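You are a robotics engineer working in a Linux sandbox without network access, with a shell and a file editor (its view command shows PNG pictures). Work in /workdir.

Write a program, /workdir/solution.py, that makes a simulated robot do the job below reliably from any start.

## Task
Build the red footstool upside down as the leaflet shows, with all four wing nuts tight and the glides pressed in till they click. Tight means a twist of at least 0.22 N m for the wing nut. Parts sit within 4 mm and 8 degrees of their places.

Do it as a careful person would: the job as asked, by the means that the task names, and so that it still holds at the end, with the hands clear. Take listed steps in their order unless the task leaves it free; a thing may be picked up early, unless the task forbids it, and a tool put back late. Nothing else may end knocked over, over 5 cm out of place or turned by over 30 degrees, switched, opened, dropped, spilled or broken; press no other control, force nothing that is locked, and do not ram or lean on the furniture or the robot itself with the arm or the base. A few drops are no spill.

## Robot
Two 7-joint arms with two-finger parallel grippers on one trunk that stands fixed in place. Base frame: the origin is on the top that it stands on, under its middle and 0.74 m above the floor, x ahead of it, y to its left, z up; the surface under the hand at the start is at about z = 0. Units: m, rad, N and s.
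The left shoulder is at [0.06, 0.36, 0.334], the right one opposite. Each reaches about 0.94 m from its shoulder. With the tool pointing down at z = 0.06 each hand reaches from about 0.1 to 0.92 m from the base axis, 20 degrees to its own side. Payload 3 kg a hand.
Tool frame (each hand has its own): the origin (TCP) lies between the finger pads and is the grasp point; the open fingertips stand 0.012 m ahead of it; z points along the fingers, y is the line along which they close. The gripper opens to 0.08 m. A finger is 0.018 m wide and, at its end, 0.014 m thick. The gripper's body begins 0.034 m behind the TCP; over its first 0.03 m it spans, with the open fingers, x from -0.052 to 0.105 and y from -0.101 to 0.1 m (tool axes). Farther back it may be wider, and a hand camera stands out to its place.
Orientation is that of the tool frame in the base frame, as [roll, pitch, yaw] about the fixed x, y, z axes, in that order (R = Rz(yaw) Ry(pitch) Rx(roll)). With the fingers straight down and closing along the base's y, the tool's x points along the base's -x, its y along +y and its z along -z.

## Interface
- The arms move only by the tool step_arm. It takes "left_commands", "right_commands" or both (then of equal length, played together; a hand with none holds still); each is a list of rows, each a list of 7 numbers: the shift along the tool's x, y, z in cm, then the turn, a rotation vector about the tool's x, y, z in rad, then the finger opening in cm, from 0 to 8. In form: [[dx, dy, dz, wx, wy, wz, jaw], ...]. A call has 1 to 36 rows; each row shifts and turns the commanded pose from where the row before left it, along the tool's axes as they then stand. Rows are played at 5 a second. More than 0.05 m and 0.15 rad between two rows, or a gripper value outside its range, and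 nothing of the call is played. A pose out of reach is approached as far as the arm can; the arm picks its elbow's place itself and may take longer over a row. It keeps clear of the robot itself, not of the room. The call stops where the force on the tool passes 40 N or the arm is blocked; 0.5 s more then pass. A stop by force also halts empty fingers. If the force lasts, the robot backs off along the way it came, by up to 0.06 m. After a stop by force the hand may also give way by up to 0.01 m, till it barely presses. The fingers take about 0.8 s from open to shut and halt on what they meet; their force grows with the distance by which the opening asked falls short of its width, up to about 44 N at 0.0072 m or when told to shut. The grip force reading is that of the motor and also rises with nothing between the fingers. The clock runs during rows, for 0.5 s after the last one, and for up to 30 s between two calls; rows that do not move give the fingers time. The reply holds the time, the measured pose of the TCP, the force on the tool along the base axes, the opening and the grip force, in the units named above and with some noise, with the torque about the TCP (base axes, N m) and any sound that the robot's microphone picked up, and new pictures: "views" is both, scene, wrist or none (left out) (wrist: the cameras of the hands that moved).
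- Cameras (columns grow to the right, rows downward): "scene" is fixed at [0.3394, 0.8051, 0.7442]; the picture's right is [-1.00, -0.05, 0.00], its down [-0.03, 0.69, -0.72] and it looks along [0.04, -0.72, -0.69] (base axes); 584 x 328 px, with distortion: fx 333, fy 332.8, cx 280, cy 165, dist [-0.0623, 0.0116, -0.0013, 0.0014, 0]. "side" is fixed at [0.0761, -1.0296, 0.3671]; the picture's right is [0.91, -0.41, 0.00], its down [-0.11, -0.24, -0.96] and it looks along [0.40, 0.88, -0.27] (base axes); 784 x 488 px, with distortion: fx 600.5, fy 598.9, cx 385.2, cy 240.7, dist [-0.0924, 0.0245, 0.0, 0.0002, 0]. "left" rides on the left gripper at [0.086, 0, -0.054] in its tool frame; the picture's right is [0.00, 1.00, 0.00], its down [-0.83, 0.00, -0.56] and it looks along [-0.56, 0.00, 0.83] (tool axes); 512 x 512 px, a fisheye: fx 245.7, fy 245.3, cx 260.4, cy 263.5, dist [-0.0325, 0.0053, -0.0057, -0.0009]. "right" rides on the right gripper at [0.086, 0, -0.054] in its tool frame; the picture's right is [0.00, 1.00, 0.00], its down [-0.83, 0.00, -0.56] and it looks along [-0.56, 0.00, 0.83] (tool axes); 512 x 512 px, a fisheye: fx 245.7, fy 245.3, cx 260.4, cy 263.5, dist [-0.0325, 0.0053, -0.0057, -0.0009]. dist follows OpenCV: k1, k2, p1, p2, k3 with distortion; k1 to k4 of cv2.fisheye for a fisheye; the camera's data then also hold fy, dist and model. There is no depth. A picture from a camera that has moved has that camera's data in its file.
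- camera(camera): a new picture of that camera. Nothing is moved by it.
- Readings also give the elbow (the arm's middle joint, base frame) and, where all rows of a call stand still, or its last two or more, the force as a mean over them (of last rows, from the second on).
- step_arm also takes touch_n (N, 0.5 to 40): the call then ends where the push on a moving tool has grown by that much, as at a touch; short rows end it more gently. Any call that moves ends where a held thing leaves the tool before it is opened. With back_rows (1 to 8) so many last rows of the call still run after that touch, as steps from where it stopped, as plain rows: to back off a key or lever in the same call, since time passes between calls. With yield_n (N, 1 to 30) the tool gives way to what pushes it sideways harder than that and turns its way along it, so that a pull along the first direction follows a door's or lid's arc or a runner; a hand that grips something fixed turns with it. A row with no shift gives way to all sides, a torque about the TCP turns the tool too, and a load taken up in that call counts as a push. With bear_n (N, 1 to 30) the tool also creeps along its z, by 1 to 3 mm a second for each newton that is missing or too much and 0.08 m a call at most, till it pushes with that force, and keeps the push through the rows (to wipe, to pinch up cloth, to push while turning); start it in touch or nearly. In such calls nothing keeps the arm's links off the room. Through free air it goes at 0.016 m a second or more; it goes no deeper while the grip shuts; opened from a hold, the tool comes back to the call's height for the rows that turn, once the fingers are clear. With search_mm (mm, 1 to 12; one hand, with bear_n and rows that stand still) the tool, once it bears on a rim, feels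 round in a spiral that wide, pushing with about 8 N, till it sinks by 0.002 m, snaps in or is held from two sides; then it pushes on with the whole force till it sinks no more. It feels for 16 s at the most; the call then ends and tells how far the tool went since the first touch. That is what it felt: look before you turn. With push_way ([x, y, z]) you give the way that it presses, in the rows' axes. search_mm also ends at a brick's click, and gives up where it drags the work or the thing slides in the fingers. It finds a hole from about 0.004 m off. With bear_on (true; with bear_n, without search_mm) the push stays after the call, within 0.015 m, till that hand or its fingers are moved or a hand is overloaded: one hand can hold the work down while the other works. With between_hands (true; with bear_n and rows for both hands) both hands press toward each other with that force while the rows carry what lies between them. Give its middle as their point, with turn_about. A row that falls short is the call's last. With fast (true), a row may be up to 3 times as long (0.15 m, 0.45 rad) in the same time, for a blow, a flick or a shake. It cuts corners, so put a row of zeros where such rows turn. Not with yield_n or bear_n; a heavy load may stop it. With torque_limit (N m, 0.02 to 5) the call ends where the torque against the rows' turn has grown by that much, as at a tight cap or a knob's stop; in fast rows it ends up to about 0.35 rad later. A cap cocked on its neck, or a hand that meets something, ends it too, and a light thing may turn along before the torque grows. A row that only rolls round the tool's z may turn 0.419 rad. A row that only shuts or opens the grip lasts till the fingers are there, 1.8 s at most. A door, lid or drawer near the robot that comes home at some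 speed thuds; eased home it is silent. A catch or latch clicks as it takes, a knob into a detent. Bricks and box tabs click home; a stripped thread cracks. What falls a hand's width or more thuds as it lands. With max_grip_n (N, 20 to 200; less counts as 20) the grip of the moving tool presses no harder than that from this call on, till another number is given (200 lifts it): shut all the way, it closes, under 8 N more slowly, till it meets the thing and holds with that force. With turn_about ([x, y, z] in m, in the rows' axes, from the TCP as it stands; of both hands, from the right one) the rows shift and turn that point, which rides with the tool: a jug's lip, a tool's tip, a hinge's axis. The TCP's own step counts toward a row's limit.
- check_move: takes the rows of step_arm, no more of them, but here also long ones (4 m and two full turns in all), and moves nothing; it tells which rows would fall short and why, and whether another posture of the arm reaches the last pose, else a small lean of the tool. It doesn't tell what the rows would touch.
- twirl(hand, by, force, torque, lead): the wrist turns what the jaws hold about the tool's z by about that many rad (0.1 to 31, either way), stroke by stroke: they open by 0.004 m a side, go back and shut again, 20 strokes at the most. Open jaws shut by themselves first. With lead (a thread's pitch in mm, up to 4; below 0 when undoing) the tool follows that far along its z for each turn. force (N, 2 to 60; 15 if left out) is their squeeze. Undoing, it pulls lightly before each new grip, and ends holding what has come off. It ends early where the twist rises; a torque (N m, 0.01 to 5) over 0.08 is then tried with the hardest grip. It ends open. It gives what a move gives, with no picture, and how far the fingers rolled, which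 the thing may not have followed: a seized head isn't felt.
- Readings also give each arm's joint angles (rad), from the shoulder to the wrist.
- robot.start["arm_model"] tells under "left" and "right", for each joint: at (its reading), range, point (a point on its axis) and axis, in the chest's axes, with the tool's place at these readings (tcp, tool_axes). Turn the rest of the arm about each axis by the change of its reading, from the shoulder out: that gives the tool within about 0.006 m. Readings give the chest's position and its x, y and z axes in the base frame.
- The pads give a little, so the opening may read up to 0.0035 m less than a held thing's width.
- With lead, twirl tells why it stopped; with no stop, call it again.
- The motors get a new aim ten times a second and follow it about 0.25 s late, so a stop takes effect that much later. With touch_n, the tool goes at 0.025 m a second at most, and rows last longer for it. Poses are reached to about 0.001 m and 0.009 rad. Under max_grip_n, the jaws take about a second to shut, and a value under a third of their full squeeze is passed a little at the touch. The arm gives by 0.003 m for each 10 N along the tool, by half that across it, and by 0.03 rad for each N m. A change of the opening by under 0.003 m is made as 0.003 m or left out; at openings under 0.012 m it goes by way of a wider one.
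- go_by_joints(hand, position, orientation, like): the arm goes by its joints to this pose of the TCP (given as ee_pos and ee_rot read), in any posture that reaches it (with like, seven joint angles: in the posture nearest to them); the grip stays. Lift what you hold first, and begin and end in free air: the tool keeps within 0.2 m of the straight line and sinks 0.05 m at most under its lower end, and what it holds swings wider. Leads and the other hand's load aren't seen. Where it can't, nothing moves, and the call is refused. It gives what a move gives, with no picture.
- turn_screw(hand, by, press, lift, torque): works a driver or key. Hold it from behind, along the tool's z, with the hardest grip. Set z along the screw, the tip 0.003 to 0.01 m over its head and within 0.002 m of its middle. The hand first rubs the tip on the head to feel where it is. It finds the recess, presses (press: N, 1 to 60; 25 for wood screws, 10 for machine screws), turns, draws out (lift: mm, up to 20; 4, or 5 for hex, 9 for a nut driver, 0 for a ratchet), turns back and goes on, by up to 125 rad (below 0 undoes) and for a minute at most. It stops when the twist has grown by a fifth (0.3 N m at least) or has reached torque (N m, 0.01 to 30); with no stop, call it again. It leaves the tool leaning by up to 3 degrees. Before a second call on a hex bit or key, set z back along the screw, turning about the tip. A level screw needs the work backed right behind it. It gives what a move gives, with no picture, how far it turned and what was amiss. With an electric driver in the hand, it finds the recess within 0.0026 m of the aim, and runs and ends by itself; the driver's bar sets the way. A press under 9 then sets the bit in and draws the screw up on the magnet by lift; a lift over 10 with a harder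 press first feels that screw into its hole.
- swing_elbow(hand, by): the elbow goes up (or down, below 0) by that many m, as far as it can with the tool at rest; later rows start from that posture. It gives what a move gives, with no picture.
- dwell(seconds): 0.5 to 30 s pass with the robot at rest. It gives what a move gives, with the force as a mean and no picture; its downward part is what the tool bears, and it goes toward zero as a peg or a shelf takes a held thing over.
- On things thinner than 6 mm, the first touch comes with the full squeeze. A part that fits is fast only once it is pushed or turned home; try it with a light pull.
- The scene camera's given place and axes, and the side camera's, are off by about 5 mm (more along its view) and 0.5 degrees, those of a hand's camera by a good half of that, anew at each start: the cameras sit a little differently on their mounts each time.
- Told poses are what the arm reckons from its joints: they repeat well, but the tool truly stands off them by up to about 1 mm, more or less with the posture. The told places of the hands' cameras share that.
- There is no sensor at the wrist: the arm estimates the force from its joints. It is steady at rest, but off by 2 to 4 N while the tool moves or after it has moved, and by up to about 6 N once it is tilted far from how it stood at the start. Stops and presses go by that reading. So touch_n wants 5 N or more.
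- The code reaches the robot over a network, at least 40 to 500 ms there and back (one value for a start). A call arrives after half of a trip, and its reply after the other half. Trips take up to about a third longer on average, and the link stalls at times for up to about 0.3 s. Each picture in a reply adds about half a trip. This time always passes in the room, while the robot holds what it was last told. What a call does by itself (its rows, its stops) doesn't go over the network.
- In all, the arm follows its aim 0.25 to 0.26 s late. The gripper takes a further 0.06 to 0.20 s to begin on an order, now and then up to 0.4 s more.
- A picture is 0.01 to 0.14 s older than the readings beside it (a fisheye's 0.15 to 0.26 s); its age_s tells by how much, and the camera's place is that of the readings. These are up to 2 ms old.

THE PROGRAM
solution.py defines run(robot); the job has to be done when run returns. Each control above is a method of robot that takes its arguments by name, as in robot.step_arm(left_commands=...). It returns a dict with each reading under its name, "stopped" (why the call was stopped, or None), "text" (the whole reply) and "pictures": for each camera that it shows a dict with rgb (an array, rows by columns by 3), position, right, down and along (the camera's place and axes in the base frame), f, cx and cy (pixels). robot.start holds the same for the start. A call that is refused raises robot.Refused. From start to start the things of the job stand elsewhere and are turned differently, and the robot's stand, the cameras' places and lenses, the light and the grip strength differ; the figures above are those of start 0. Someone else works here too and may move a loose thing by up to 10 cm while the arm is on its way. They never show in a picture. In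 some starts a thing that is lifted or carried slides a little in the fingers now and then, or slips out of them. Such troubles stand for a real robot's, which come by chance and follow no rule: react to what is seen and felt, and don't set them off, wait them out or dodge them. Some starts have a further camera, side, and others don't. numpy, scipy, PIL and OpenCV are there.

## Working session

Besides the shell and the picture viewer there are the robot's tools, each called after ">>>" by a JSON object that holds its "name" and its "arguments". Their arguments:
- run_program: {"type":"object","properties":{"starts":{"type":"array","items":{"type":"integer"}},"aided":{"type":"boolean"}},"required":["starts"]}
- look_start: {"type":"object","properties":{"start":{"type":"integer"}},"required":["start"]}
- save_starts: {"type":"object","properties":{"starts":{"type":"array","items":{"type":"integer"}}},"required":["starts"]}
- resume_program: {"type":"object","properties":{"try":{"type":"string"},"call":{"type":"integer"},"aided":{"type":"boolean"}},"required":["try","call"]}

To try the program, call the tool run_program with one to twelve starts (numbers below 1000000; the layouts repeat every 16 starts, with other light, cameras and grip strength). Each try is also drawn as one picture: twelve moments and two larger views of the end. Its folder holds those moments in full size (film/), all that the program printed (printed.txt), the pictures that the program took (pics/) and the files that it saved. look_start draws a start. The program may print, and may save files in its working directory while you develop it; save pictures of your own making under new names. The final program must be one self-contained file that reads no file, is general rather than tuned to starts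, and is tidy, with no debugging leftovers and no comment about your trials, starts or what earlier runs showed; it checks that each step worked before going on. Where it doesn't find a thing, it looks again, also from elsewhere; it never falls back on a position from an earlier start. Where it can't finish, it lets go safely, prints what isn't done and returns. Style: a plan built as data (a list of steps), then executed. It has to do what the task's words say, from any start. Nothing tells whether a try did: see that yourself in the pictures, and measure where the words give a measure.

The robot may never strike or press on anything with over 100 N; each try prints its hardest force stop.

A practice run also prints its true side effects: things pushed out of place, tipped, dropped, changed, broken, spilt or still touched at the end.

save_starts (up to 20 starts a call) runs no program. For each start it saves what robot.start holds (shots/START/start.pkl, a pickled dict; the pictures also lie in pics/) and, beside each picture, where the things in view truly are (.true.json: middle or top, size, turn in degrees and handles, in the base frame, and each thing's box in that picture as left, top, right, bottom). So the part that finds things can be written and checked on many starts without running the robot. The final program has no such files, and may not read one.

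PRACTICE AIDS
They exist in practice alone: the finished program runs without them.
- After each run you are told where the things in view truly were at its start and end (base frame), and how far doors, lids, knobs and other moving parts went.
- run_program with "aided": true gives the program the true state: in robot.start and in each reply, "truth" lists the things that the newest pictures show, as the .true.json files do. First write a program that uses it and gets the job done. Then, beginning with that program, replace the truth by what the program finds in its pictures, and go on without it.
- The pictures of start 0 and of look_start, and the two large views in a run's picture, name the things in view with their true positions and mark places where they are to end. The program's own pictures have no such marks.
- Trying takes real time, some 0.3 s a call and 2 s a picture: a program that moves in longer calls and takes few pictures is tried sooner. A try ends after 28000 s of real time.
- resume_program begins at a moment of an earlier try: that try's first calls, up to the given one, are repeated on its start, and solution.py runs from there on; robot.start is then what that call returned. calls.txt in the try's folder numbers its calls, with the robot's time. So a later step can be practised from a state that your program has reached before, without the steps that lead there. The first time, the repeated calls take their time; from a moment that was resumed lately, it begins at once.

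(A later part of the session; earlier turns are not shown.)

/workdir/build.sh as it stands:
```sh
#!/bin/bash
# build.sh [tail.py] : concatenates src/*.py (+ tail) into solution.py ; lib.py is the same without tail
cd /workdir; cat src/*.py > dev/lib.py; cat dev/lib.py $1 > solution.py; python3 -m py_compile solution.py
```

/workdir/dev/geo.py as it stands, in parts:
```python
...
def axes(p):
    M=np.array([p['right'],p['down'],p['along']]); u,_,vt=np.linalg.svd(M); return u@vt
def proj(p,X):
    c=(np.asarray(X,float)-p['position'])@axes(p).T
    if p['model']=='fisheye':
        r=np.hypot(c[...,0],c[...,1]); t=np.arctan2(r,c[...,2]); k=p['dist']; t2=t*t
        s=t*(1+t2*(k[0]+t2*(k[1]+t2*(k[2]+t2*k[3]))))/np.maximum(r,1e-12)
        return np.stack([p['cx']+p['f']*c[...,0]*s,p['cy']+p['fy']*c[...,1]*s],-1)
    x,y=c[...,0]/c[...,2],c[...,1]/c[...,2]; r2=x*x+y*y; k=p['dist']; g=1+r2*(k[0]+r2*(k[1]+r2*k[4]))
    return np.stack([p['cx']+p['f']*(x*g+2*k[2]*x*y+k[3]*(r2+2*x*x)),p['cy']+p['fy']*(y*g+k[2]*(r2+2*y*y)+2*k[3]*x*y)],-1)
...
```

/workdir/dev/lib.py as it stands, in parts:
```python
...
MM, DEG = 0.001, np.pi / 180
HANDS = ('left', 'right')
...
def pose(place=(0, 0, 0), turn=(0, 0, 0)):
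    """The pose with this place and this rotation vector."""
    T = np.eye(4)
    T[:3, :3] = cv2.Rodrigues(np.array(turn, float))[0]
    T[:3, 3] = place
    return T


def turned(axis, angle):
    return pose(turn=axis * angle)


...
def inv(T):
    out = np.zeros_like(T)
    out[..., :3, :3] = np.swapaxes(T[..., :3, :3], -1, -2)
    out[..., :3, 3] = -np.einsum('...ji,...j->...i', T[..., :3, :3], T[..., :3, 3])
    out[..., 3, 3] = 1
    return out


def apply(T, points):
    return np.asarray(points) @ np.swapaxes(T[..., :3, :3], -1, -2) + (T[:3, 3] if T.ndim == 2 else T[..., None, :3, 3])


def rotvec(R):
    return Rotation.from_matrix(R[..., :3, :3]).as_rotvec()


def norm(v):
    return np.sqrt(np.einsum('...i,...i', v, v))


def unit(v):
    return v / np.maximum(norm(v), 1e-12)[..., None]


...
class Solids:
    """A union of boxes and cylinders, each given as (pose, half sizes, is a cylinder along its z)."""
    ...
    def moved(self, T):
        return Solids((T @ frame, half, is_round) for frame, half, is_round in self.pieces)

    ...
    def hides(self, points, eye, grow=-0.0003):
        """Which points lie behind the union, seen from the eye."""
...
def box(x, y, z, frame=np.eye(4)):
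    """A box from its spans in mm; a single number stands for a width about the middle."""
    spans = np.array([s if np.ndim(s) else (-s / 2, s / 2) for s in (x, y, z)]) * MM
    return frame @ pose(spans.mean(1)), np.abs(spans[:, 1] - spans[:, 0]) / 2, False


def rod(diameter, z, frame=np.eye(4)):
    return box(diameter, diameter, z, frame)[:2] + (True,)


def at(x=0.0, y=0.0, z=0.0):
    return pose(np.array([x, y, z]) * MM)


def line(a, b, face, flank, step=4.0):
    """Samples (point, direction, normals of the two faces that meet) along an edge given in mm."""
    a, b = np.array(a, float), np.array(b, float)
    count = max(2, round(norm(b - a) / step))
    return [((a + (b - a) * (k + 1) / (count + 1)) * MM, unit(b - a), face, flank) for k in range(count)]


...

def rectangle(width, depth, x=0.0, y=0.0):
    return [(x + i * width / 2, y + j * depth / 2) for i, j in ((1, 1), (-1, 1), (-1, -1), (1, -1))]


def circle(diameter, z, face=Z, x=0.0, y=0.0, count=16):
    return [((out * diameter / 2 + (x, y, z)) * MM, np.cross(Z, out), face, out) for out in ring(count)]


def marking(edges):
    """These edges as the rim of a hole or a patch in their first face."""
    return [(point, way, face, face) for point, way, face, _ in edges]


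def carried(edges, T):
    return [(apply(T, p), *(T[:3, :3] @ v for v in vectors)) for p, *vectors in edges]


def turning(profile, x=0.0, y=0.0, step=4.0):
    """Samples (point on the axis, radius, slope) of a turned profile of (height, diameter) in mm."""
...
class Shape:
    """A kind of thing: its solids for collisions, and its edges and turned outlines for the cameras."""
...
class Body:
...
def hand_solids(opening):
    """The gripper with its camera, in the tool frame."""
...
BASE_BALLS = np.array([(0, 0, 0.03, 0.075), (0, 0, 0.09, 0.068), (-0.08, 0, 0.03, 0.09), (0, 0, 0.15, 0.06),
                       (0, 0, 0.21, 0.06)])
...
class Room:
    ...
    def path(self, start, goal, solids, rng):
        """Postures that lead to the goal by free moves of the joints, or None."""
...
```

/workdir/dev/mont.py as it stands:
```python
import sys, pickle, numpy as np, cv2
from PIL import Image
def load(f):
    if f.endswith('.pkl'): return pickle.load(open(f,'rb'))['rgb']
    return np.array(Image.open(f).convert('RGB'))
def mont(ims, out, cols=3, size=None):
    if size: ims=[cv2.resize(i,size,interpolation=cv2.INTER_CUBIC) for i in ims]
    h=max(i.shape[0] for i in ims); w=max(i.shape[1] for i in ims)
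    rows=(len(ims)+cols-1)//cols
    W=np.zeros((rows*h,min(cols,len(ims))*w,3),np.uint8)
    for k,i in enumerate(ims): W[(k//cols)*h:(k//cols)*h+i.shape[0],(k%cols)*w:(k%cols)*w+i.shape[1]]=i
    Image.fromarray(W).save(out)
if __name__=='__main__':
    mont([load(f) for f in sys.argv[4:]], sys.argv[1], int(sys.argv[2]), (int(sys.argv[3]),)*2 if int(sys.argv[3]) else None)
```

View /workdir/pics/tmp.png

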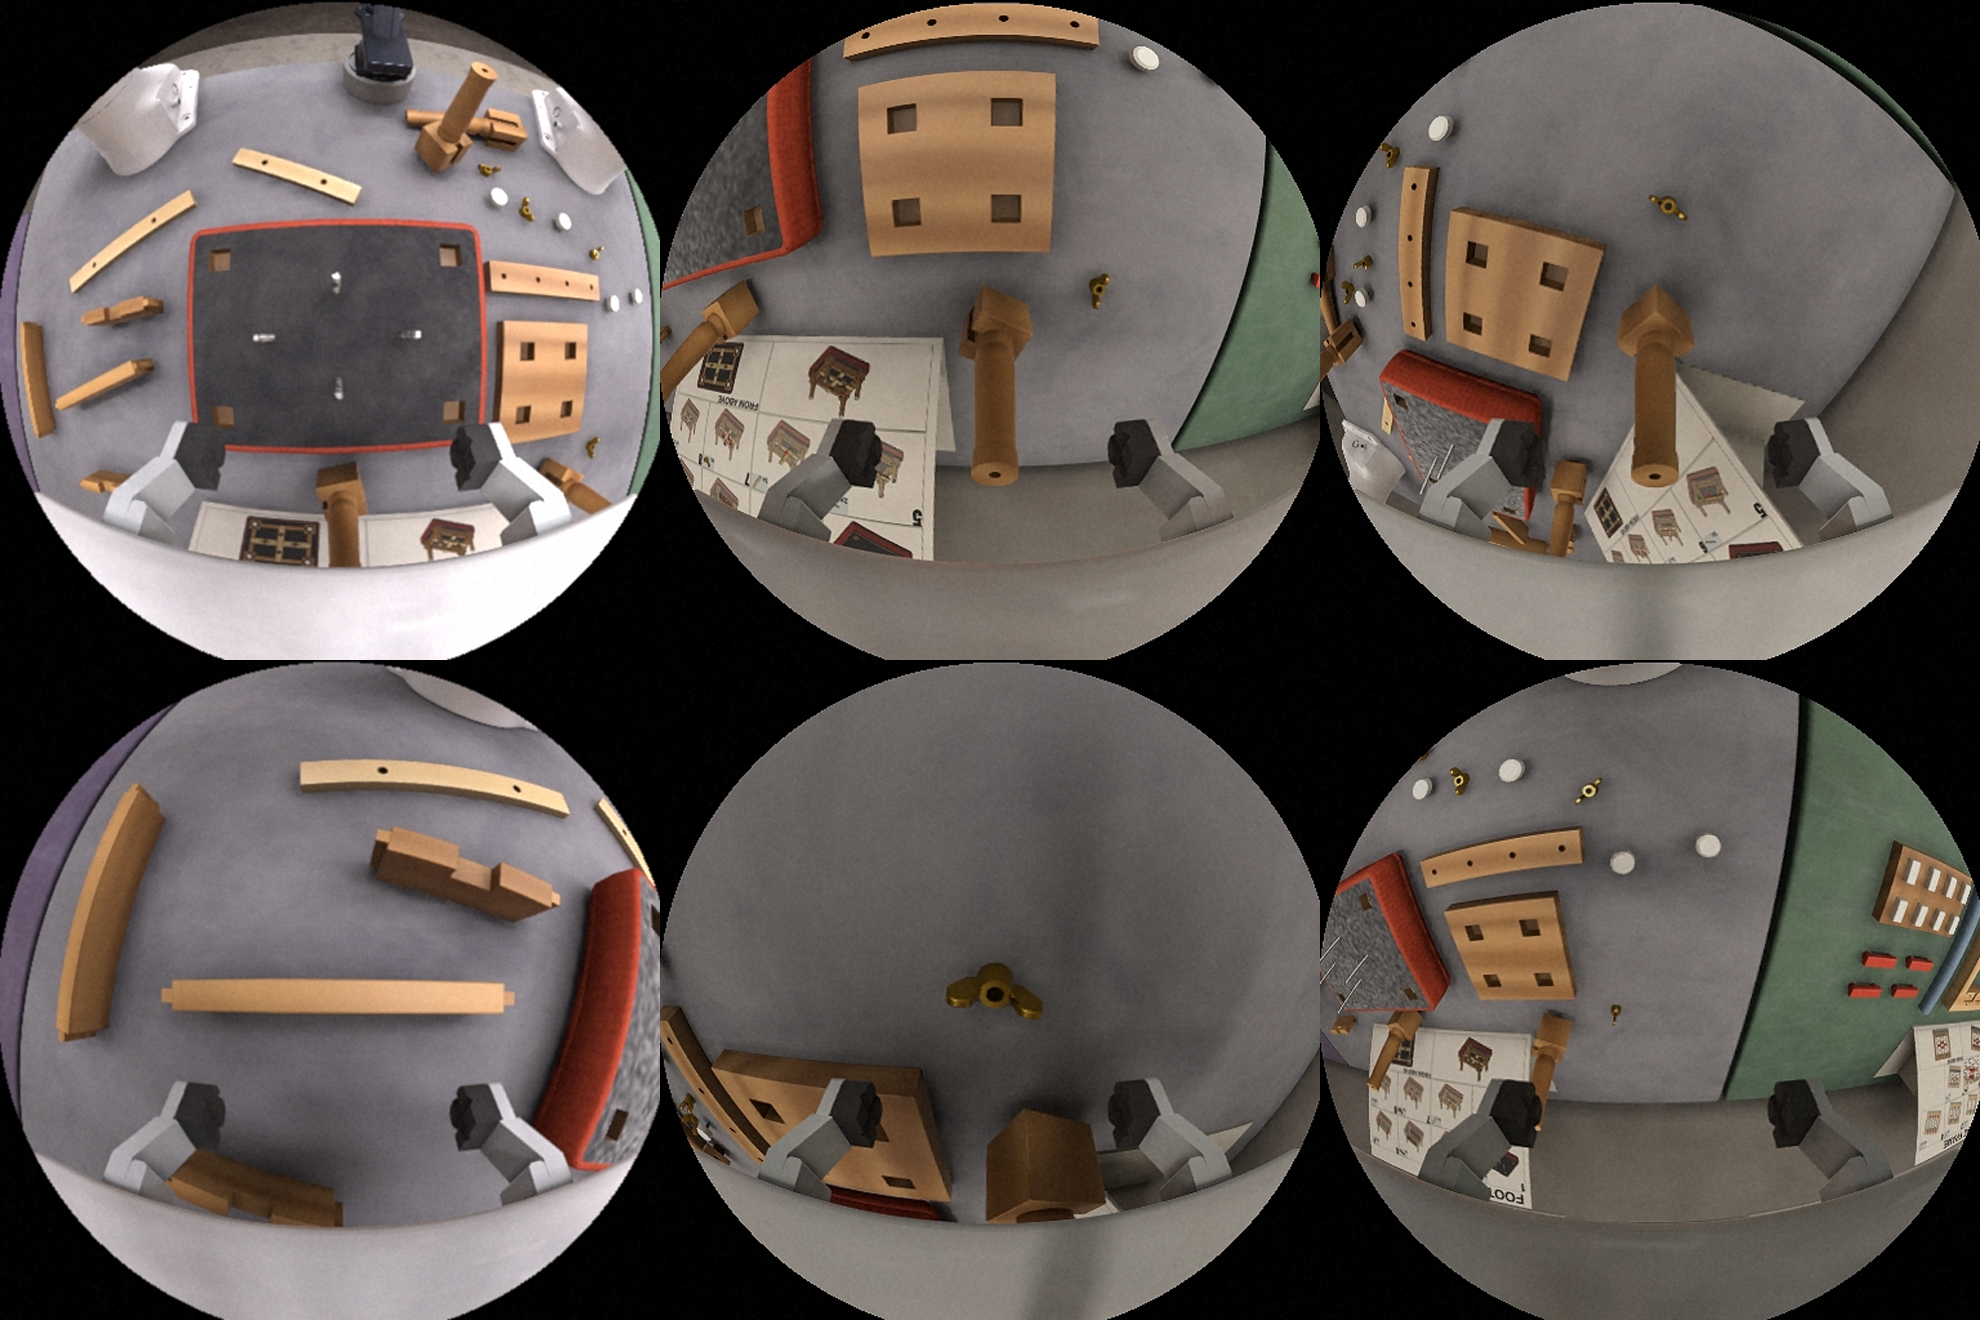

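```bash
cd /workdir && cat > /tmp/c.py <<'E'
import pickle,sys,json,numpy as np
sys.path.insert(0,'dev')
from geo import *
np.set_printoptions(precision=2,suppress=True,linewidth=200)
g=np.stack(np.meshgrid(np.arange(0.08,0.56,0.01),np.arange(-0.45,0.45,0.01),[0]),-1).reshape(-1,3)
for n in list(range(16))+[17]:
    v=pickle.load(open(f'data/survey{n}.pkl','rb')); out=[]
    for h,T,p in v:
        uv=proj(p,g); ok=(np.hypot(uv[:,0]-p['cx'],uv[:,1]-p['cy'])<235)&(uv[:,1]<320)
        c=p['rgb'][uv[ok,1].astype(int),uv[ok,0].astype(int)].astype(float)+4
        w=np.log(c[:,0]/c[:,2]); m=np.median(w); s=np.abs(w-m)<0.1
        out.append((np.median(w[s]),np.median(np.log(c[s,0]/c[s,1])),np.median(c[s,1])))
    out=np.array(out)
    print(n,'RB',(out[:,0]*100).round().astype(int),'RG',(out[:,1]*100).round().astype(int),'G',out[:,2].astype(int))
print([(k,p[k]) for k in p if k!='rgb'])
t=json.load(open('shots/4/pics/000_scene.true.json'))
for x in t['things']: print(x['name'],x['centre'],x['size'],x['yaw'])
E
python3 /tmp/c.py
```

```text
0 RB [7 7 7 7 7 1 0 0 0 0] RG [5 5 5 5 5 5 5 5 5 4] G [105 105  91 100 108 127 123 131 122 141]
1 RB [20 21 20 22 21 13 13 13 13 13] RG [12 12 12 13 12  5  5  5  5  5] G [134 128 128 118 135 127 128 127 124 150]
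2 RB [-7 -7 -8 -7 -7  0  0  1  0  1] RG [-4 -4 -4 -4 -4  2  2  2  2  2] G [143 140 114 137 146 111 111 103 108 106]
3 RB [ -9  -9 -10  -9  -9  -4  -4  -4  -4  -4] RG [-4 -4 -4 -4 -4  0  0  0  0  0] G [147 148 119 135 175 132 146 130 134 149]
4 RB [-3 -3 -3 -3 -3  6  5  6  5  6] RG [-1 -1 -1 -1 -1  5  5  5  4  5] G [121 122 132 120 125 110 129 118 132 122]
5 RB [ 1  0  0  0  1 -4 -4 -4 -4 -4] RG [2 2 2 2 2 1 1 1 1 1] G [103 106  86 103 115 111 127 122 112 131]
6 RB [-5 -5 -5 -5 -5 -2 -2 -2 -2 -2] RG [-2 -2 -2 -2 -2 -1 -1 -1 -1 -1] G [111 118 103 117 138 153 152 156 142 169]
7 RB [9 9 9 9 9 8 8 8 8 8] RG [5 5 5 5 5 5 5 6 6 5] G [118  99  93 110 124 147 160 142 129 157]
8 RB [-5 -5 -6 -5 -5  0  0  0  0  0] RG [-2 -2 -2 -2 -2  2  2  2  2  2] G [133 126  96 126 143 125 125 115 131 132]
9 RB [-10 -10 -10 -10 -10  -2  -3  -2  -3  -2] RG [-5 -5 -5 -5 -5 -2 -2 -2 -2 -2] G [149 152 128 138 152 105 109 104 117 115]
10 RB [ 1  1  1  1  1 -2 -3 -2 -3 -2] RG [1 1 1 1 1 0 0 0 0 0] G [153 142 114 143 138 103 115 104 116 107]
11 RB [-1 -1 -1 -1 -1  3  2  2  2  3] RG [-2 -2 -2 -2 -2 -1 -1 -1 -1 -1] G [131 124 145 120 136 113 118 113 102 104]
12 RB [2 2 2 2 2 3 3 3 3 3] RG [1 2 1 2 2 3 3 3 3 3] G [133 127 120 135 143 142 130 128 125 130]
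13 RB [ 6  6  6  6  6 -2 -2 -2 -2 -2] RG [6 6 6 6 6 2 2 2 2 2] G [149 171 137 155 169 103 112 118 112 128]
14 RB [1 1 1 1 1 2 1 2 2 2] RG [2 2 2 2 2 2 2 2 2 2] G [127 131 114 130 145 143 143 143 135 166]
15 RB [ 6  7  6  7  6 -2 -2 -2 -2 -2] RG [4 4 4 4 4 2 2 2 2 2] G [157 148 149 138 153 102 103  97  98 108]
17 RB [ 2  2  1  2  2 10 10 10 10 10] RG [1 1 1 1 1 6 6 6 6 6] G [142 140 143 132 145 130 135 133 128 145]
[('position', array([ 0.34, -0.49,  0.43])), ('right', array([0.98, 0.17, 0.  ])), ('down', array([ 0.17, -0.98,  0.07])), ('along', array([ 0.01, -0.07, -1.  ])), ('f', 245.7), ('cx', 260.4), ('cy', 263.5), ('fy', 245.3), ('dist', array([-0.03,  0.01, -0.01, -0.  ])), ('model', 'fisheye'), ('age_s', 0.212)]
padded footstool top [0.362, -0.204, 0.069] [0.29, 0.22, 0.138] -92.0
turned leg [0.333, 0.258, 0.089] [0.044, 0.044, 0.178] 92.0
turned leg [0.175, 0.204, 0.089] [0.044, 0.044, 0.178] 180.0
turned leg [0.564, 0.017, 0.089] [0.044, 0.044, 0.178] 76.0
turned leg [0.531, -0.09, 0.089] [0.044, 0.044, 0.178] 156.0
long rail [0.455, -0.487, 0.024] [0.187, 0.016, 0.048] -86.0
long rail [0.522, -0.473, 0.024] [0.187, 0.016, 0.048] -96.0
notched rail [0.182, -0.24, 0.024] [0.117, 0.016, 0.048] 108.0
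notched rail [0.405, -0.596, 0.024] [0.117, 0.016, 0.048] -100.0
long cleat [0.314, -0.512, 0.006] [0.236, 0.024, 0.012] -90.0
short cleat [0.186, -0.509, 0.006] [0.166, 0.024, 0.012] 44.0
wing nut [0.453, -0.03, 0.01] [0.035, 0.014, 0.021] 3.0
wing nut [0.671, 0.047, 0.01] [0.035, 0.014, 0.021] 122.0
wing nut [0.553, 0.166, 0.01] [0.035, 0.014, 0.021] -14.0
wing nut [0.134, -0.032, 0.01] [0.035, 0.014, 0.021] -83.0
floor glide [0.115, 0.03, 0.011] [0.024, 0.024, 0.022] 49.0
```

```bash
cd /workdir && cat > src/25_parts.py <<'E'


# ---------------------------------------------------------------- the parts (mm, z up from the foot, as they are built in)

FELT, FELT_X, FELT_Y = 62.0, 282.0, 212.0
SOCKET_X, SOCKET_Y, SOCKET = 110.0, 75.0, 23.0
STUD, STUD_X, STUD_Y, LOW_STUD, HIGH_STUD = 6.0, 58.0, 40.0, 126.0, 138.0
TENON, TENON_TOP, BLOCK, BLOCK_TOP, LEG_TOP = 20.0, 18.0, 44.0, 68.0, 178.0
SLOT, SLOT_FOOT, SLOT_DEPTH = 11.0, 26.0, 9.0
SHAFT_LOW, SHAFT_HIGH, BEAD, BORE = 26.0, 21.0, 22.0, 8.0
RAIL, RAIL_TOP, TONGUE, TONGUE_FOOT, TONGUE_LENGTH = 16.0, 48.0, 8.0, 10.0, 7.0
NOTCH, NOTCH_FOOT = 27.0, 36.0
CLEAT, CLEAT_TOP, CLEAT_HOLE = 24.0, 12.0, 8.0
HUB_LOW, HUB_HIGH, HUB_TOP, NUT_HOLE, WING = 14.0, 11.0, 11.0, 6.0, 3.5
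STEM, STEM_TOP, CAP, GLIDE_TOP = 7.0, 14.0, 24.0, 22.0
PLATE_SIDE, PLATE_TOP, PLATE_PITCH, PLATE_HOLE = 148.0, 25.0, 39.0, 23.0
BAR_LENGTH, BAR_WIDTH, BAR_TOP, BAR_PITCH = 200.0, 36.0, 20.0, 53.0
CORNERS = list(itertools.product((1, -1), repeat=2))
STUDS = [(STUD_X, 0, LOW_STUD), (-STUD_X, 0, LOW_STUD), (0, STUD_Y, HIGH_STUD), (0, -STUD_Y, HIGH_STUD)]


def make_top():
    edges = [e for e in marking(outline(rectangle(FELT_X, FELT_Y), FELT, step=8))
             if abs(e[0][0]) < 0.125 or abs(e[0][1]) < 0.09]
    for i, j in CORNERS:
        edges += marking(outline(rectangle(SOCKET, SOCKET, i * SOCKET_X, j * SOCKET_Y), FELT, step=3))
    studs = [e for x, y, z in STUDS for e in turning([(FELT + 4, STUD), (z - 2, STUD)], x, y)]
    return Shape('top', 'any', [box(290, 220, (0, FELT))] + [rod(STUD, (FELT, z), at(x, y)) for x, y, z in STUDS],
                 edges, studs)


def make_leg():
    b, s, d = BLOCK / 2, SLOT / 2, BLOCK / 2 - SLOT_DEPTH
    slotted = [(b, b), (s, b), (s, d), (-s, d), (-s, b), (-b, b), (-b, -b), (b, -b), (b, -s), (d, -s), (d, s), (b, s)]
    edges = outline(rectangle(TENON, TENON), 0, -Z) + outline(slotted, BLOCK_TOP) + outline(rectangle(BLOCK, BLOCK), TENON_TOP, -Z)
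    edges += uprights(rectangle(TENON, TENON), 0, TENON_TOP) + uprights(rectangle(BLOCK, BLOCK), TENON_TOP, BLOCK_TOP)
    for side in (-s, s):
        edges += line((b, side, SLOT_FOOT), (b, side, BLOCK_TOP), X, X) + line((side, b, SLOT_FOOT), (side, b, BLOCK_TOP), Y, Y)
    edges += circle(BEAD, LEG_TOP) + marking(circle(BORE, LEG_TOP, count=10))
    tall = (TENON_TOP, BLOCK_TOP)
    pieces = [box(TENON, TENON, (0, TENON_TOP)), box((-b, d), (-b, d), tall), box(BLOCK, BLOCK, (TENON_TOP, SLOT_FOOT)),
              box((s, b), (s, b), tall), box((-b, -s), (d, b), tall), box((d, b), (-b, -s), tall),
              rod(SHAFT_LOW, (BLOCK_TOP, 100)), rod(SHAFT_LOW * 0.6 + SHAFT_HIGH * 0.4, (100, 135)), rod(BEAD, (135, LEG_TOP))]
    return Shape('leg', 'wood', pieces, edges, turning([(85, SHAFT_LOW), (165, SHAFT_HIGH)]))


def make_rail(name, length, notch):
    end, n = length / 2 - TONGUE_LENGTH, notch / 2
    edges = outline(rectangle(2 * end, RAIL), 0, -Z) + uprights(rectangle(2 * end, RAIL), 0, RAIL_TOP)
    pieces = [box(2 * end, RAIL, (0, NOTCH_FOOT))]
    for half in (np.eye(4), turned(Z, np.pi)):
        rim = [(n, -RAIL / 2), (end, -RAIL / 2), (end, -TONGUE / 2), (length / 2, -TONGUE / 2)]
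        rim += [(x, -y) for x, y in rim[::-1]]
        part = [e for e in outline(rim, RAIL_TOP) if notch or e[0][0] > 1e-6] + uprights(rim, TONGUE_FOOT, RAIL_TOP, (3, 4))
        part += [e for e in outline(rectangle(length, TONGUE), TONGUE_FOOT, -Z) if e[0][0] > end * MM]
        if notch:
            part += uprights(rim, NOTCH_FOOT, RAIL_TOP, (0, 7)) + line((-n, RAIL / 2, NOTCH_FOOT), (n, RAIL / 2, NOTCH_FOOT), Z, Y)
        edges += carried(part, half)
        pieces += [box((n, end), RAIL, (0, RAIL_TOP), half), box((end, length / 2), TONGUE, (TONGUE_FOOT, RAIL_TOP), half)]
    return Shape(name, 'wood', pieces, edges)


def make_board(name, length, width, height, holes):
    corners = rectangle(length, width)
    edges = outline(corners, height, step=6) + outline(corners, 0, -Z, step=6) + uprights(corners, 0, height)
    return Shape(name, 'wood', [box(length, width, (0, height))], edges + marking(holes))


def make_cleat(name, length, pitch):
    holes = [e for x in (-pitch, pitch) for z, face in ((CLEAT_TOP, Z), (0, -Z)) for e in circle(CLEAT_HOLE, z, face, x, count=12)]
    return make_board(name, length, CLEAT, CLEAT_TOP, holes)


def make_nut():
    upright = at(0, 0, 0) @ turned(X, np.pi / 2)
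    edges = circle(HUB_LOW, 0, -Z, count=12) + circle(HUB_HIGH, HUB_TOP, count=12) + marking(circle(NUT_HOLE, HUB_TOP, count=10))
    pieces = [rod((HUB_LOW + HUB_HIGH) / 2, (0, HUB_TOP))]
    wing = [(6.5, 3), (14, 8), (17.5, 14.5), (16.5, 19.5), (13, 21), (9.5, 19), (5.5, 11)]
    for half in (np.eye(4), turned(Z, np.pi)):
        for s in (-1, 1):
            edges += carried(outline(wing, s * WING / 2, s * Z, step=3, least=1, closed=False), half @ upright)
        pieces += [box(16, WING, 9.5, half @ at(10.5, 0, 12.5) @ turned(Y, -55 * DEG))]
    return Shape('wing nut', 'brass', pieces, edges, turning([(1, HUB_LOW), (HUB_TOP - 1, HUB_HIGH)], step=3), step=0.002)


def make_glide():
    edges = circle(CAP, GLIDE_TOP, count=24) + circle(CAP, STEM_TOP, -Z, count=24) + circle(STEM, 0, -Z, count=8)
    return Shape('glide', 'white', [rod(STEM, (0, STEM_TOP)), rod(CAP, (STEM_TOP, GLIDE_TOP))], edges,
                 turning([(1, STEM), (STEM_TOP, STEM)], step=3) + turning([(STEM_TOP, CAP), (GLIDE_TOP, CAP)], step=3), step=0.002)


TOP, LEG, NUT, GLIDE = make_top(), make_leg(), make_nut(), make_glide()
LONG_RAIL, NOTCHED_RAIL = make_rail('long rail', 187, 0), make_rail('notched rail', 117, NOTCH)
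LONG_CLEAT, SHORT_CLEAT = make_cleat('long cleat', 236, STUD_X), make_cleat('short cleat', 166, STUD_Y)
PLATE = make_board('holder plate', PLATE_SIDE, PLATE_SIDE, PLATE_TOP, [
    e for i, j in CORNERS for e in outline(rectangle(PLATE_HOLE, PLATE_HOLE, i * PLATE_PITCH, j * PLATE_PITCH), PLATE_TOP)])
BAR = make_board('holder bar', BAR_LENGTH, BAR_WIDTH, BAR_TOP, [
    e for k in range(4) for e in circle(8, BAR_TOP, Z, (k - 1.5) * BAR_PITCH, count=8)])
E
python3 - <<'E'
import re
s=open('/workdir/src/20_shapes.py').read()
a=s.index('def line('); b=s.index('def rectangle')
s=s[:a]+'''def line(a, b, face, flank, step=4.0, least=2):
    """Samples (point, direction, normals of the two faces that meet) along an edge given in mm."""
    a, b = np.array(a, float), np.array(b, float)
    count = max(least, round(norm(b - a) / step))
    return [((a + (b - a) * (k + 1) / (count + 1)) * MM, unit(b - a), face, flank) for k in range(count)]


def outline(corners, z, face=Z, step=4.0, least=2, closed=True):
    """The edges round a level face, its corners given anticlockwise."""
    corners = [np.array([*c, z], float) for c in corners]
    return [e for a, b in zip(corners, corners[1:] + corners[:closed])
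            for e in line(a, b, face, unit(np.cross(b - a, Z)), step, least)]


def uprights(corners, low, high, which=range(4)):
    """The upright edges of a prism at these of its corners."""
    corners = np.array([(*c, 0) for c in corners], float)
    flanks = unit(np.cross(np.roll(corners, -1, 0) - corners, Z))
    return [e for k in which for e in line(corners[k] + low * Z, corners[k] + high * Z, flanks[k - 1], flanks[k])]


'''+s[b:]
open('/workdir/src/20_shapes.py','w').write(s)
E
cat > src/40_view.py <<'E'


# ---------------------------------------------------------------- pictures

TONES = np.array([(1 / 3, 1 / 3, 1 / 3), (1, 0, -1), (1, -1, 0)], np.float32)  # brightness, warmth, redness
RIM = 250  # px; the fisheye's picture ends here


def ramp(value, low, high):
    return ((value - low) / (high - low)).clip(0, 1)


def likeness(colour, tones):
    """How far tones, with the table's brightness as 1, look like a colour."""
    light, warm, red = np.moveaxis(tones, -1, 0)
    if colour == 'white':
        return ramp(light, 0.9, 1.3) * ramp(np.abs(warm) / (light + 0.1), 0.4, 0.25)
    if colour == 'red':
        return ramp(red / (light + 0.1), 0.35, 0.6) * ramp(red - 0.7 * warm, -0.02, 0.02)
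    if colour == 'any':
        return np.ones_like(light)
    return ramp(warm / (light + 0.1), 0.15, 0.35) * ramp(red - 0.7 * warm, 0.03, -0.01)


@dataclass
class Lens:
    """How a hand's camera truly sits, against where it is told to be, and its colour cast."""
    shift: np.ndarray = field(default_factory=lambda: np.zeros(6))
    gains: np.ndarray = field(default_factory=lambda: np.ones(3, np.float32))


class View:
    """One picture of a hand's camera, with what of the robot stands in the way."""

    def __init__(self, picture, lens, tool, opening, balls):
        self.rgb, self.lens, self.tool, self.balls = picture['rgb'], lens, tool, balls
        self.told = pose(picture['position'])
        left, _, right = np.linalg.svd(np.array([picture['right'], picture['down'], picture['along']]).T)
        self.told[:3, :3] = left @ right
        self.focus, self.centre = np.array([picture['f'], picture['fy']]), np.array([picture['cx'], picture['cy']])
        self.bend = np.append(picture['dist'][::-1], 1)
        self.hand = Solids(p for p in hand_solids(opening).pieces if p[0][0, 3] < 0.03).moved(tool)
        self.shift = np.zeros(6)
        self.develop()

    def develop(self):
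        tones = (self.rgb * self.lens.gains) @ TONES.T
        light, warm, _ = tones[40:330:4, 60:450:4].reshape(-1, 3).T
        grey = np.abs(warm) < 0.12 * light
        self.tones = tones / max(60, np.percentile(light[grey], 70) if grey.any() else 0)

    @property
    def T(self):
        shift = self.lens.shift + self.shift
        return self.told @ pose(shift[:3], shift[3:])

    def project(self, points):
        c = apply(inv(self.T), points)
        off = np.maximum(norm(c[..., :2]), 1e-9)
        angle = np.arctan2(off, c[..., 2]).clip(max=1.3)
        return self.centre + self.focus * c[..., :2] * (angle * np.polyval(self.bend, angle ** 2) / off)[..., None]

    def rays(self, pixels):
        flat = (pixels - self.centre) / self.focus
        angle = off = np.maximum(norm(flat), 1e-9)
        for _ in range(6):
            angle = (off / np.polyval(self.bend, angle ** 2)).clip(max=1.3)
        return np.concatenate([flat * (np.sin(angle) / off)[..., None], np.cos(angle)[..., None]], -1) @ self.T[:3, :3].T

    def read(self, pixels, image=None):
        image, flat = self.tones if image is None else image, np.float32(pixels).reshape(-1, 2)
        rows = np.resize(flat, (len(flat) // 1024 + 1, 1024, 2))
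        values = cv2.remap(image, rows, None, cv2.INTER_LINEAR, borderMode=cv2.BORDER_REPLICATE)
        return values.reshape(-1, *image.shape[2:])[:len(flat)].reshape(pixels.shape[:-1] + image.shape[2:])

    def shows(self, points, bodies=(), grow=0.0):
        """Which points are in the picture, and hidden neither by the robot nor by these bodies."""
        seen, eye = norm(self.project(points) - np.array(self.rgb.shape[1::-1]) / 2) < RIM, self.T[:3, 3]
        if not seen.any():
            return seen
        way, depth = unit(points - eye), norm(points - eye)

        def meet(spheres):
            to = spheres[:, :3] - eye
            along = way @ to.T
            return (norm(to) ** 2 - along ** 2 < spheres[:, 3] ** 2) & (along > -spheres[:, 3]), along - depth[:, None]

        hit, beyond = meet(self.balls)
        seen &= ~(hit & (beyond < 0)).any(1)
        seen[seen] = ~self.hand.hides(points[seen], eye, 0.001)
        spheres = np.array([(*b.middle, b.shape.radius + grow) for b in bodies]).reshape(-1, 4)
        hit, beyond = meet(spheres)
        hit &= beyond < spheres[:, 3]
        for k in np.flatnonzero(hit[seen].any(0)):
            test, into = seen & hit[:, k], inv(bodies[k].T)
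            seen[test] = ~bodies[k].shape.solids.hides(apply(into, points[test]), apply(into, eye), grow)
        return seen


# ---------------------------------------------------------------- fitting models to the edges in pictures

class Trace:
    """The edges that a body should show in a view, and how strong the picture's edges are across each."""
    STEP = 0.5

    def __init__(self, body, view, others, reach):
        self.body, self.view, shape, eye = body, view, body.shape, apply(inv(body.T), view.T[:3, 3])
        point, way, face, flank = shape.edges.transpose(1, 0, 2)
        facing = np.stack([(unit(eye - point) * n).sum(1) for n in (face, flank)])
        keep = facing.max(0) > 0.08
        parts = [(point[keep], way[keep], (face + flank)[keep], facing.min(0)[keep] < 0)]
        axis, radius, slope = shape.lathe[:, :3], shape.lathe[:, 3], shape.lathe[:, 4]
        to = eye - axis
        cos = (radius + slope * to[:, 2]) / np.maximum(norm(to[:, :2]), 1e-9)
        for side in (-1, 1):
            angle = np.arctan2(to[:, 1], to[:, 0]) + side * np.arccos(cos.clip(-1, 1))
            out = np.stack([np.cos(angle), np.sin(angle), 0 * angle], 1)
            parts.append([a[np.abs(cos) < 0.9] for a in (axis + out * radius[:, None], unit(Z + out * slope[:, None]), out, cos < 1)])
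        point, way, out, rim = (np.concatenate(column) for column in zip(*parts))
        across = unit(np.cross(way, eye - point))
        across *= np.where((across * out).sum(1) < 0, -1, 1)[:, None]
        keep = (norm(np.cross(way, unit(eye - point))) > 0.3) & ~shape.solids.hides(point + across * 3e-4 * rim[:, None], eye, -4e-4)
        keep[keep] = view.shows(apply(body.T, point[keep]), [b for b in others if b is not body], 5e-4)
        self.local, self.rim = point[keep], rim[keep]
        self.points, way, across = apply(body.T, self.local), way[keep] @ body.T[:3, :3].T, across[keep] @ body.T[:3, :3].T
        self.pixels, ahead, aside = view.project(self.points + np.stack([0 * way, way, across]) * 1e-4)
        along = unit(ahead - self.pixels)
        self.normals = along[:, ::-1] * (1, -1)
        scale = ((aside - self.pixels) * self.normals).sum(1) / 1e-4
        self.normals *= np.sign(scale)[:, None]
        self.pull = across * np.abs(scale)[:, None]  # px across the edge for each metre that the point moves
        self.offsets = np.arange(-reach, reach + 0.1, self.STEP)
        wide = np.arange(-reach - 2, reach + 2.1, self.STEP)
        tones = view.read(self.pixels[:, None, None] + wide[:, None, None] * self.normals[:, None, None]
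                          + np.array([-1, 0, 1])[:, None] * along[:, None, None]).mean(2)
        self.inside, self.outside = tones[:, :-8], tones[:, 8:]
        level = tones[:, :, 0].mean(1, keepdims=True) + 0.25
        self.strength = norm(tones[:, 5:-3] - tones[:, 3:-5]) / level
        self.strength[self.rim] *= 0.2 + 0.8 * likeness(shape.colour, self.inside[self.rim])

    def __len__(self):
        return len(self.points)

    def by_body(self):
        """How the edges move across themselves as the body shifts and turns about its middle, in base axes."""
        return np.hstack([self.pull, np.cross(self.points - self.body.middle, self.pull)])

    def by_camera(self):
        T = self.view.T
        return -np.hstack([self.pull @ T[:3, :3], np.cross(self.points - T[:3, 3], self.pull) @ T[:3, :3]])

    def peaks(self, width):
        """The likeliest edge near each sample: how far off it is, and how clear from 0 to 1."""
        s, rows = self.strength, np.arange(len(self))
        crest = (s[:, 1:-1] >= s[:, :-2]) & (s[:, 1:-1] > s[:, 2:])
        k = (crest * s[:, 1:-1] * np.exp(-0.5 * (self.offsets[1:-1] / width) ** 2)).argmax(1)
        a, b, c = (s[rows, k + i] for i in range(3))
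        found = self.offsets[k + 1] + self.STEP * (0.5 * (a - c) / np.minimum(a - 2 * b + c, -1e-6)).clip(-1, 1)
        return found, crest[rows, k] * ramp(b, 0.03, 0.2)


def nudge(body, step):
    middle = body.middle
    body.T = pose(middle + step[:3], step[3:]) @ pose(-middle) @ body.T


def strayed(body, home):
    """The step that has led from the pose home to the body's."""
    return np.concatenate([body.middle - apply(home, body.shape.middle), rotvec(body.T @ inv(home))])


def leeway(shift, turn, axes=np.eye(3)):
    """Six steps (columns) by which a pose may be off: mm and degrees, along and about these axes."""
    return np.kron(np.eye(2), axes[:3, :3]) * np.concatenate([np.ones(3) * shift * MM, np.ones(3) * turn * DEG])


def seek(body, views, others, free):
    """Moves the body to where its edges match best within about twice its leeway."""
    traces = [t for t in (Trace(body, v, others, 0) for v in views) if len(t)]
    if not traces:
        return
    reach = int(np.clip(2.2 * np.percentile(np.concatenate([norm(t.by_body() @ free) for t in traces]), 90), 3, 40))
    traces = [Trace(body, t.view, others, reach) for t in traces]
    moves = np.concatenate([t.by_body() @ free for t in traces]) / Trace.STEP
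    strength = np.tanh(np.concatenate([t.strength for t in traces]) / 0.25)
    pick = np.random.default_rng(0).permutation(len(moves))[:300]
    moves, strength, rng = np.float32(moves[pick]), strength[pick], np.random.default_rng(1)
    trials, starts = np.vstack([np.zeros(6), rng.normal(size=(1500, 6))]), np.arange(len(pick)) * strength.shape[1]
    for spread in (0.4, 0.2, 0.1, 0.05, 0):
        blurred = ndimage.gaussian_filter1d(strength, max(1.0, spread * reach * 0.6), axis=1)
        blurred[:, [0, -1]] = blurred.mean()
        index = (np.float32(trials) @ moves.T + reach / Trace.STEP + 0.5).clip(0, strength.shape[1] - 1).astype(np.int32)
        worth = blurred.ravel()[index + starts].mean(1) * (1 - 0.006 * (trials ** 2).sum(1))
        best = trials[np.argsort(-worth)[:25]]
        trials = np.vstack([best, np.repeat(best, 24, 0) + rng.normal(size=(600, 6)) * spread])
    nudge(body, free @ best[0])


def equations(trace, width):
    """Offsets of the picture's edges from the model's, and the weights that they deserve."""
    found, clear = trace.peaks(width)
    return found, clear * np.where(trace.rim, 1, 0.6) / (1 + (found / (0.4 * width)) ** 2) ** 2


def fit(body, views, others, free, coarse=True):
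    """Fits the body's pose to the views within its leeway; its score becomes the share of its outline that is seen."""
    home = body.T
    if coarse:
        seek(body, views, others, free)
    for width in (2.5, 1.8, 1.3, 1.3):
        traces = [t for t in (Trace(body, v, others, 4) for v in views) if len(t)]
        if not traces:
            body.score = 0.0
            return body
        views, J = [t.view for t in traces], np.concatenate([t.by_body() for t in traces]) @ free
        found, weight = np.hstack([equations(t, width) for t in traces])
        nudge(body, free @ np.linalg.solve(J.T * weight @ J + np.eye(6), J.T * weight @ found
                                           - np.linalg.solve(free, strayed(body, home))))
    found, clear = np.hstack([t.peaks(1.3) for t in traces])
    worth = np.where(np.concatenate([t.rim for t in traces]), 1, 0.3)
    body.score = (worth * np.sqrt(clear) * ramp(np.abs(found), 1.5, 0.7)).sum() / (worth.sum() + 3)
    return body
E
cat > dev/dv.py <<'E'
import sys, pickle, json, time, types, numpy as np, cv2
sys.path.insert(0, '/workdir/dev')
from lib import *
import lib
from mont import mont
np.set_printoptions(precision=3, suppress=True, linewidth=200)
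SH = {'padded footstool top': TOP, 'turned leg': LEG, 'long rail': LONG_RAIL, 'notched rail': NOTCHED_RAIL, 'long cleat': LONG_CLEAT, 'short cleat': SHORT_CLEAT, 'wing nut': NUT, 'floor glide': GLIDE}
def truth(n): return json.load(open(f'/workdir/shots/{n % 16}/pics/000_scene.true.json'))['things']
BASES = np.concatenate([BASE_BALLS + (0.06, s * 0.36, 0, 0) for s in (1, -1)])
def survey(n):
    lenses = {h: Lens() for h in HANDS}
    return [View(p, lenses[h], T, 0.08, BASES) for h, T, p in pickle.load(open(f'/workdir/data/survey{n}.pkl', 'rb'))], lenses
def draw(view, bodies, around=None, size=60, zoom=8, others=None):
    if around is None: x0, y0, w = 0, 0, 512
    else:
        c = view.project(np.array(around)); x0, y0, w = int(c[0] - size), int(c[1] - size), 2 * size
    M = np.array([[zoom, 0, -x0 * zoom + (zoom - 1) / 2], [0, zoom, -y0 * zoom + (zoom - 1) / 2]], float)
    im = cv2.warpAffine(view.rgb, M, (int(w * zoom), int(w * zoom)), flags=cv2.INTER_CUBIC)
    for b in bodies:
        t = Trace(b, view, bodies if others is None else others, 3)
        for p, rim in zip(t.pixels @ M[:, :2].T + M[:, 2], t.rim):
            cv2.circle(im, (int(p[0] * 16), int(p[1] * 16)), int(16 * (1.4 if zoom > 3 else 0.7)), (0, 255, 255) if rim else (0, 255, 0), -1, cv2.LINE_AA, 4)
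    return im
E
./build.sh && cat > /tmp/a.py <<'E'
import sys; sys.path.insert(0,'/workdir/dev')
from dv import *
views, lenses = survey(4)
bodies=[]
for t in truth(4):
    b=Body(SH[t['name']], pose((*t['centre'][:2],0), Z*t['yaw']*DEG)); bodies.append(b)
t0=time.time()
for b in bodies:
    h=b.T; fit(b, views, bodies, leeway((4,4,0.1),(0.1,0.1,4)))
    print(b.shape.name, round(b.score,2), strayed(b,h)[:3]*1000, strayed(b,h)[5]/DEG)
print(time.time()-t0)
mont([draw(views[k],bodies,zoom=2) for k in (1,6)],'/workdir/pics/tmp.png',2)
E
python3 /tmp/a.py
```

```text
top 0.6 [-0.817 -1.984  0.018] 0.56514141052131
leg 0.65 [ 1.112 -0.087 -0.021] 3.4261069751637296
leg 0.67 [ 1.087  0.673 -0.018] -1.5455153706294826
leg 0.6 [-0.462 -1.015 -0.009] 0.76941752630194
leg 0.61 [ 0.135 -0.625 -0.008] 0.2698580531194831
long rail 0.69 [-0.779  0.212  0.038] -0.19645312377341462
long rail 0.69 [0.09  0.467 0.029] -0.3239942705911086
notched rail 0.67 [-0.876  2.579  0.012] -0.24508024871931716
notched rail 0.71 [-0.376  0.11   0.015] 0.7631173118695836
long cleat 0.8 [-1.269  1.627  0.036] 0.03034674024462244
short cleat 0.45 [-1.33   1.922  0.005] -0.09530382224412554
wing nut 0.74 [-0.178 -0.571 -0.005] 0.14385491633558853
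wing nut 0.66 [ 0.02  -1.391  0.001] -0.7841109577001696
wing nut 0.72 [ 0.235 -0.894 -0.005] -1.7313468685684972
wing nut 0.72 [0.787 1.137 0.005] -0.9661905529894951
glide 0.57 [ 0.673  1.285 -0.002] -2.507224583269457e-07
1.5693082809448242
```

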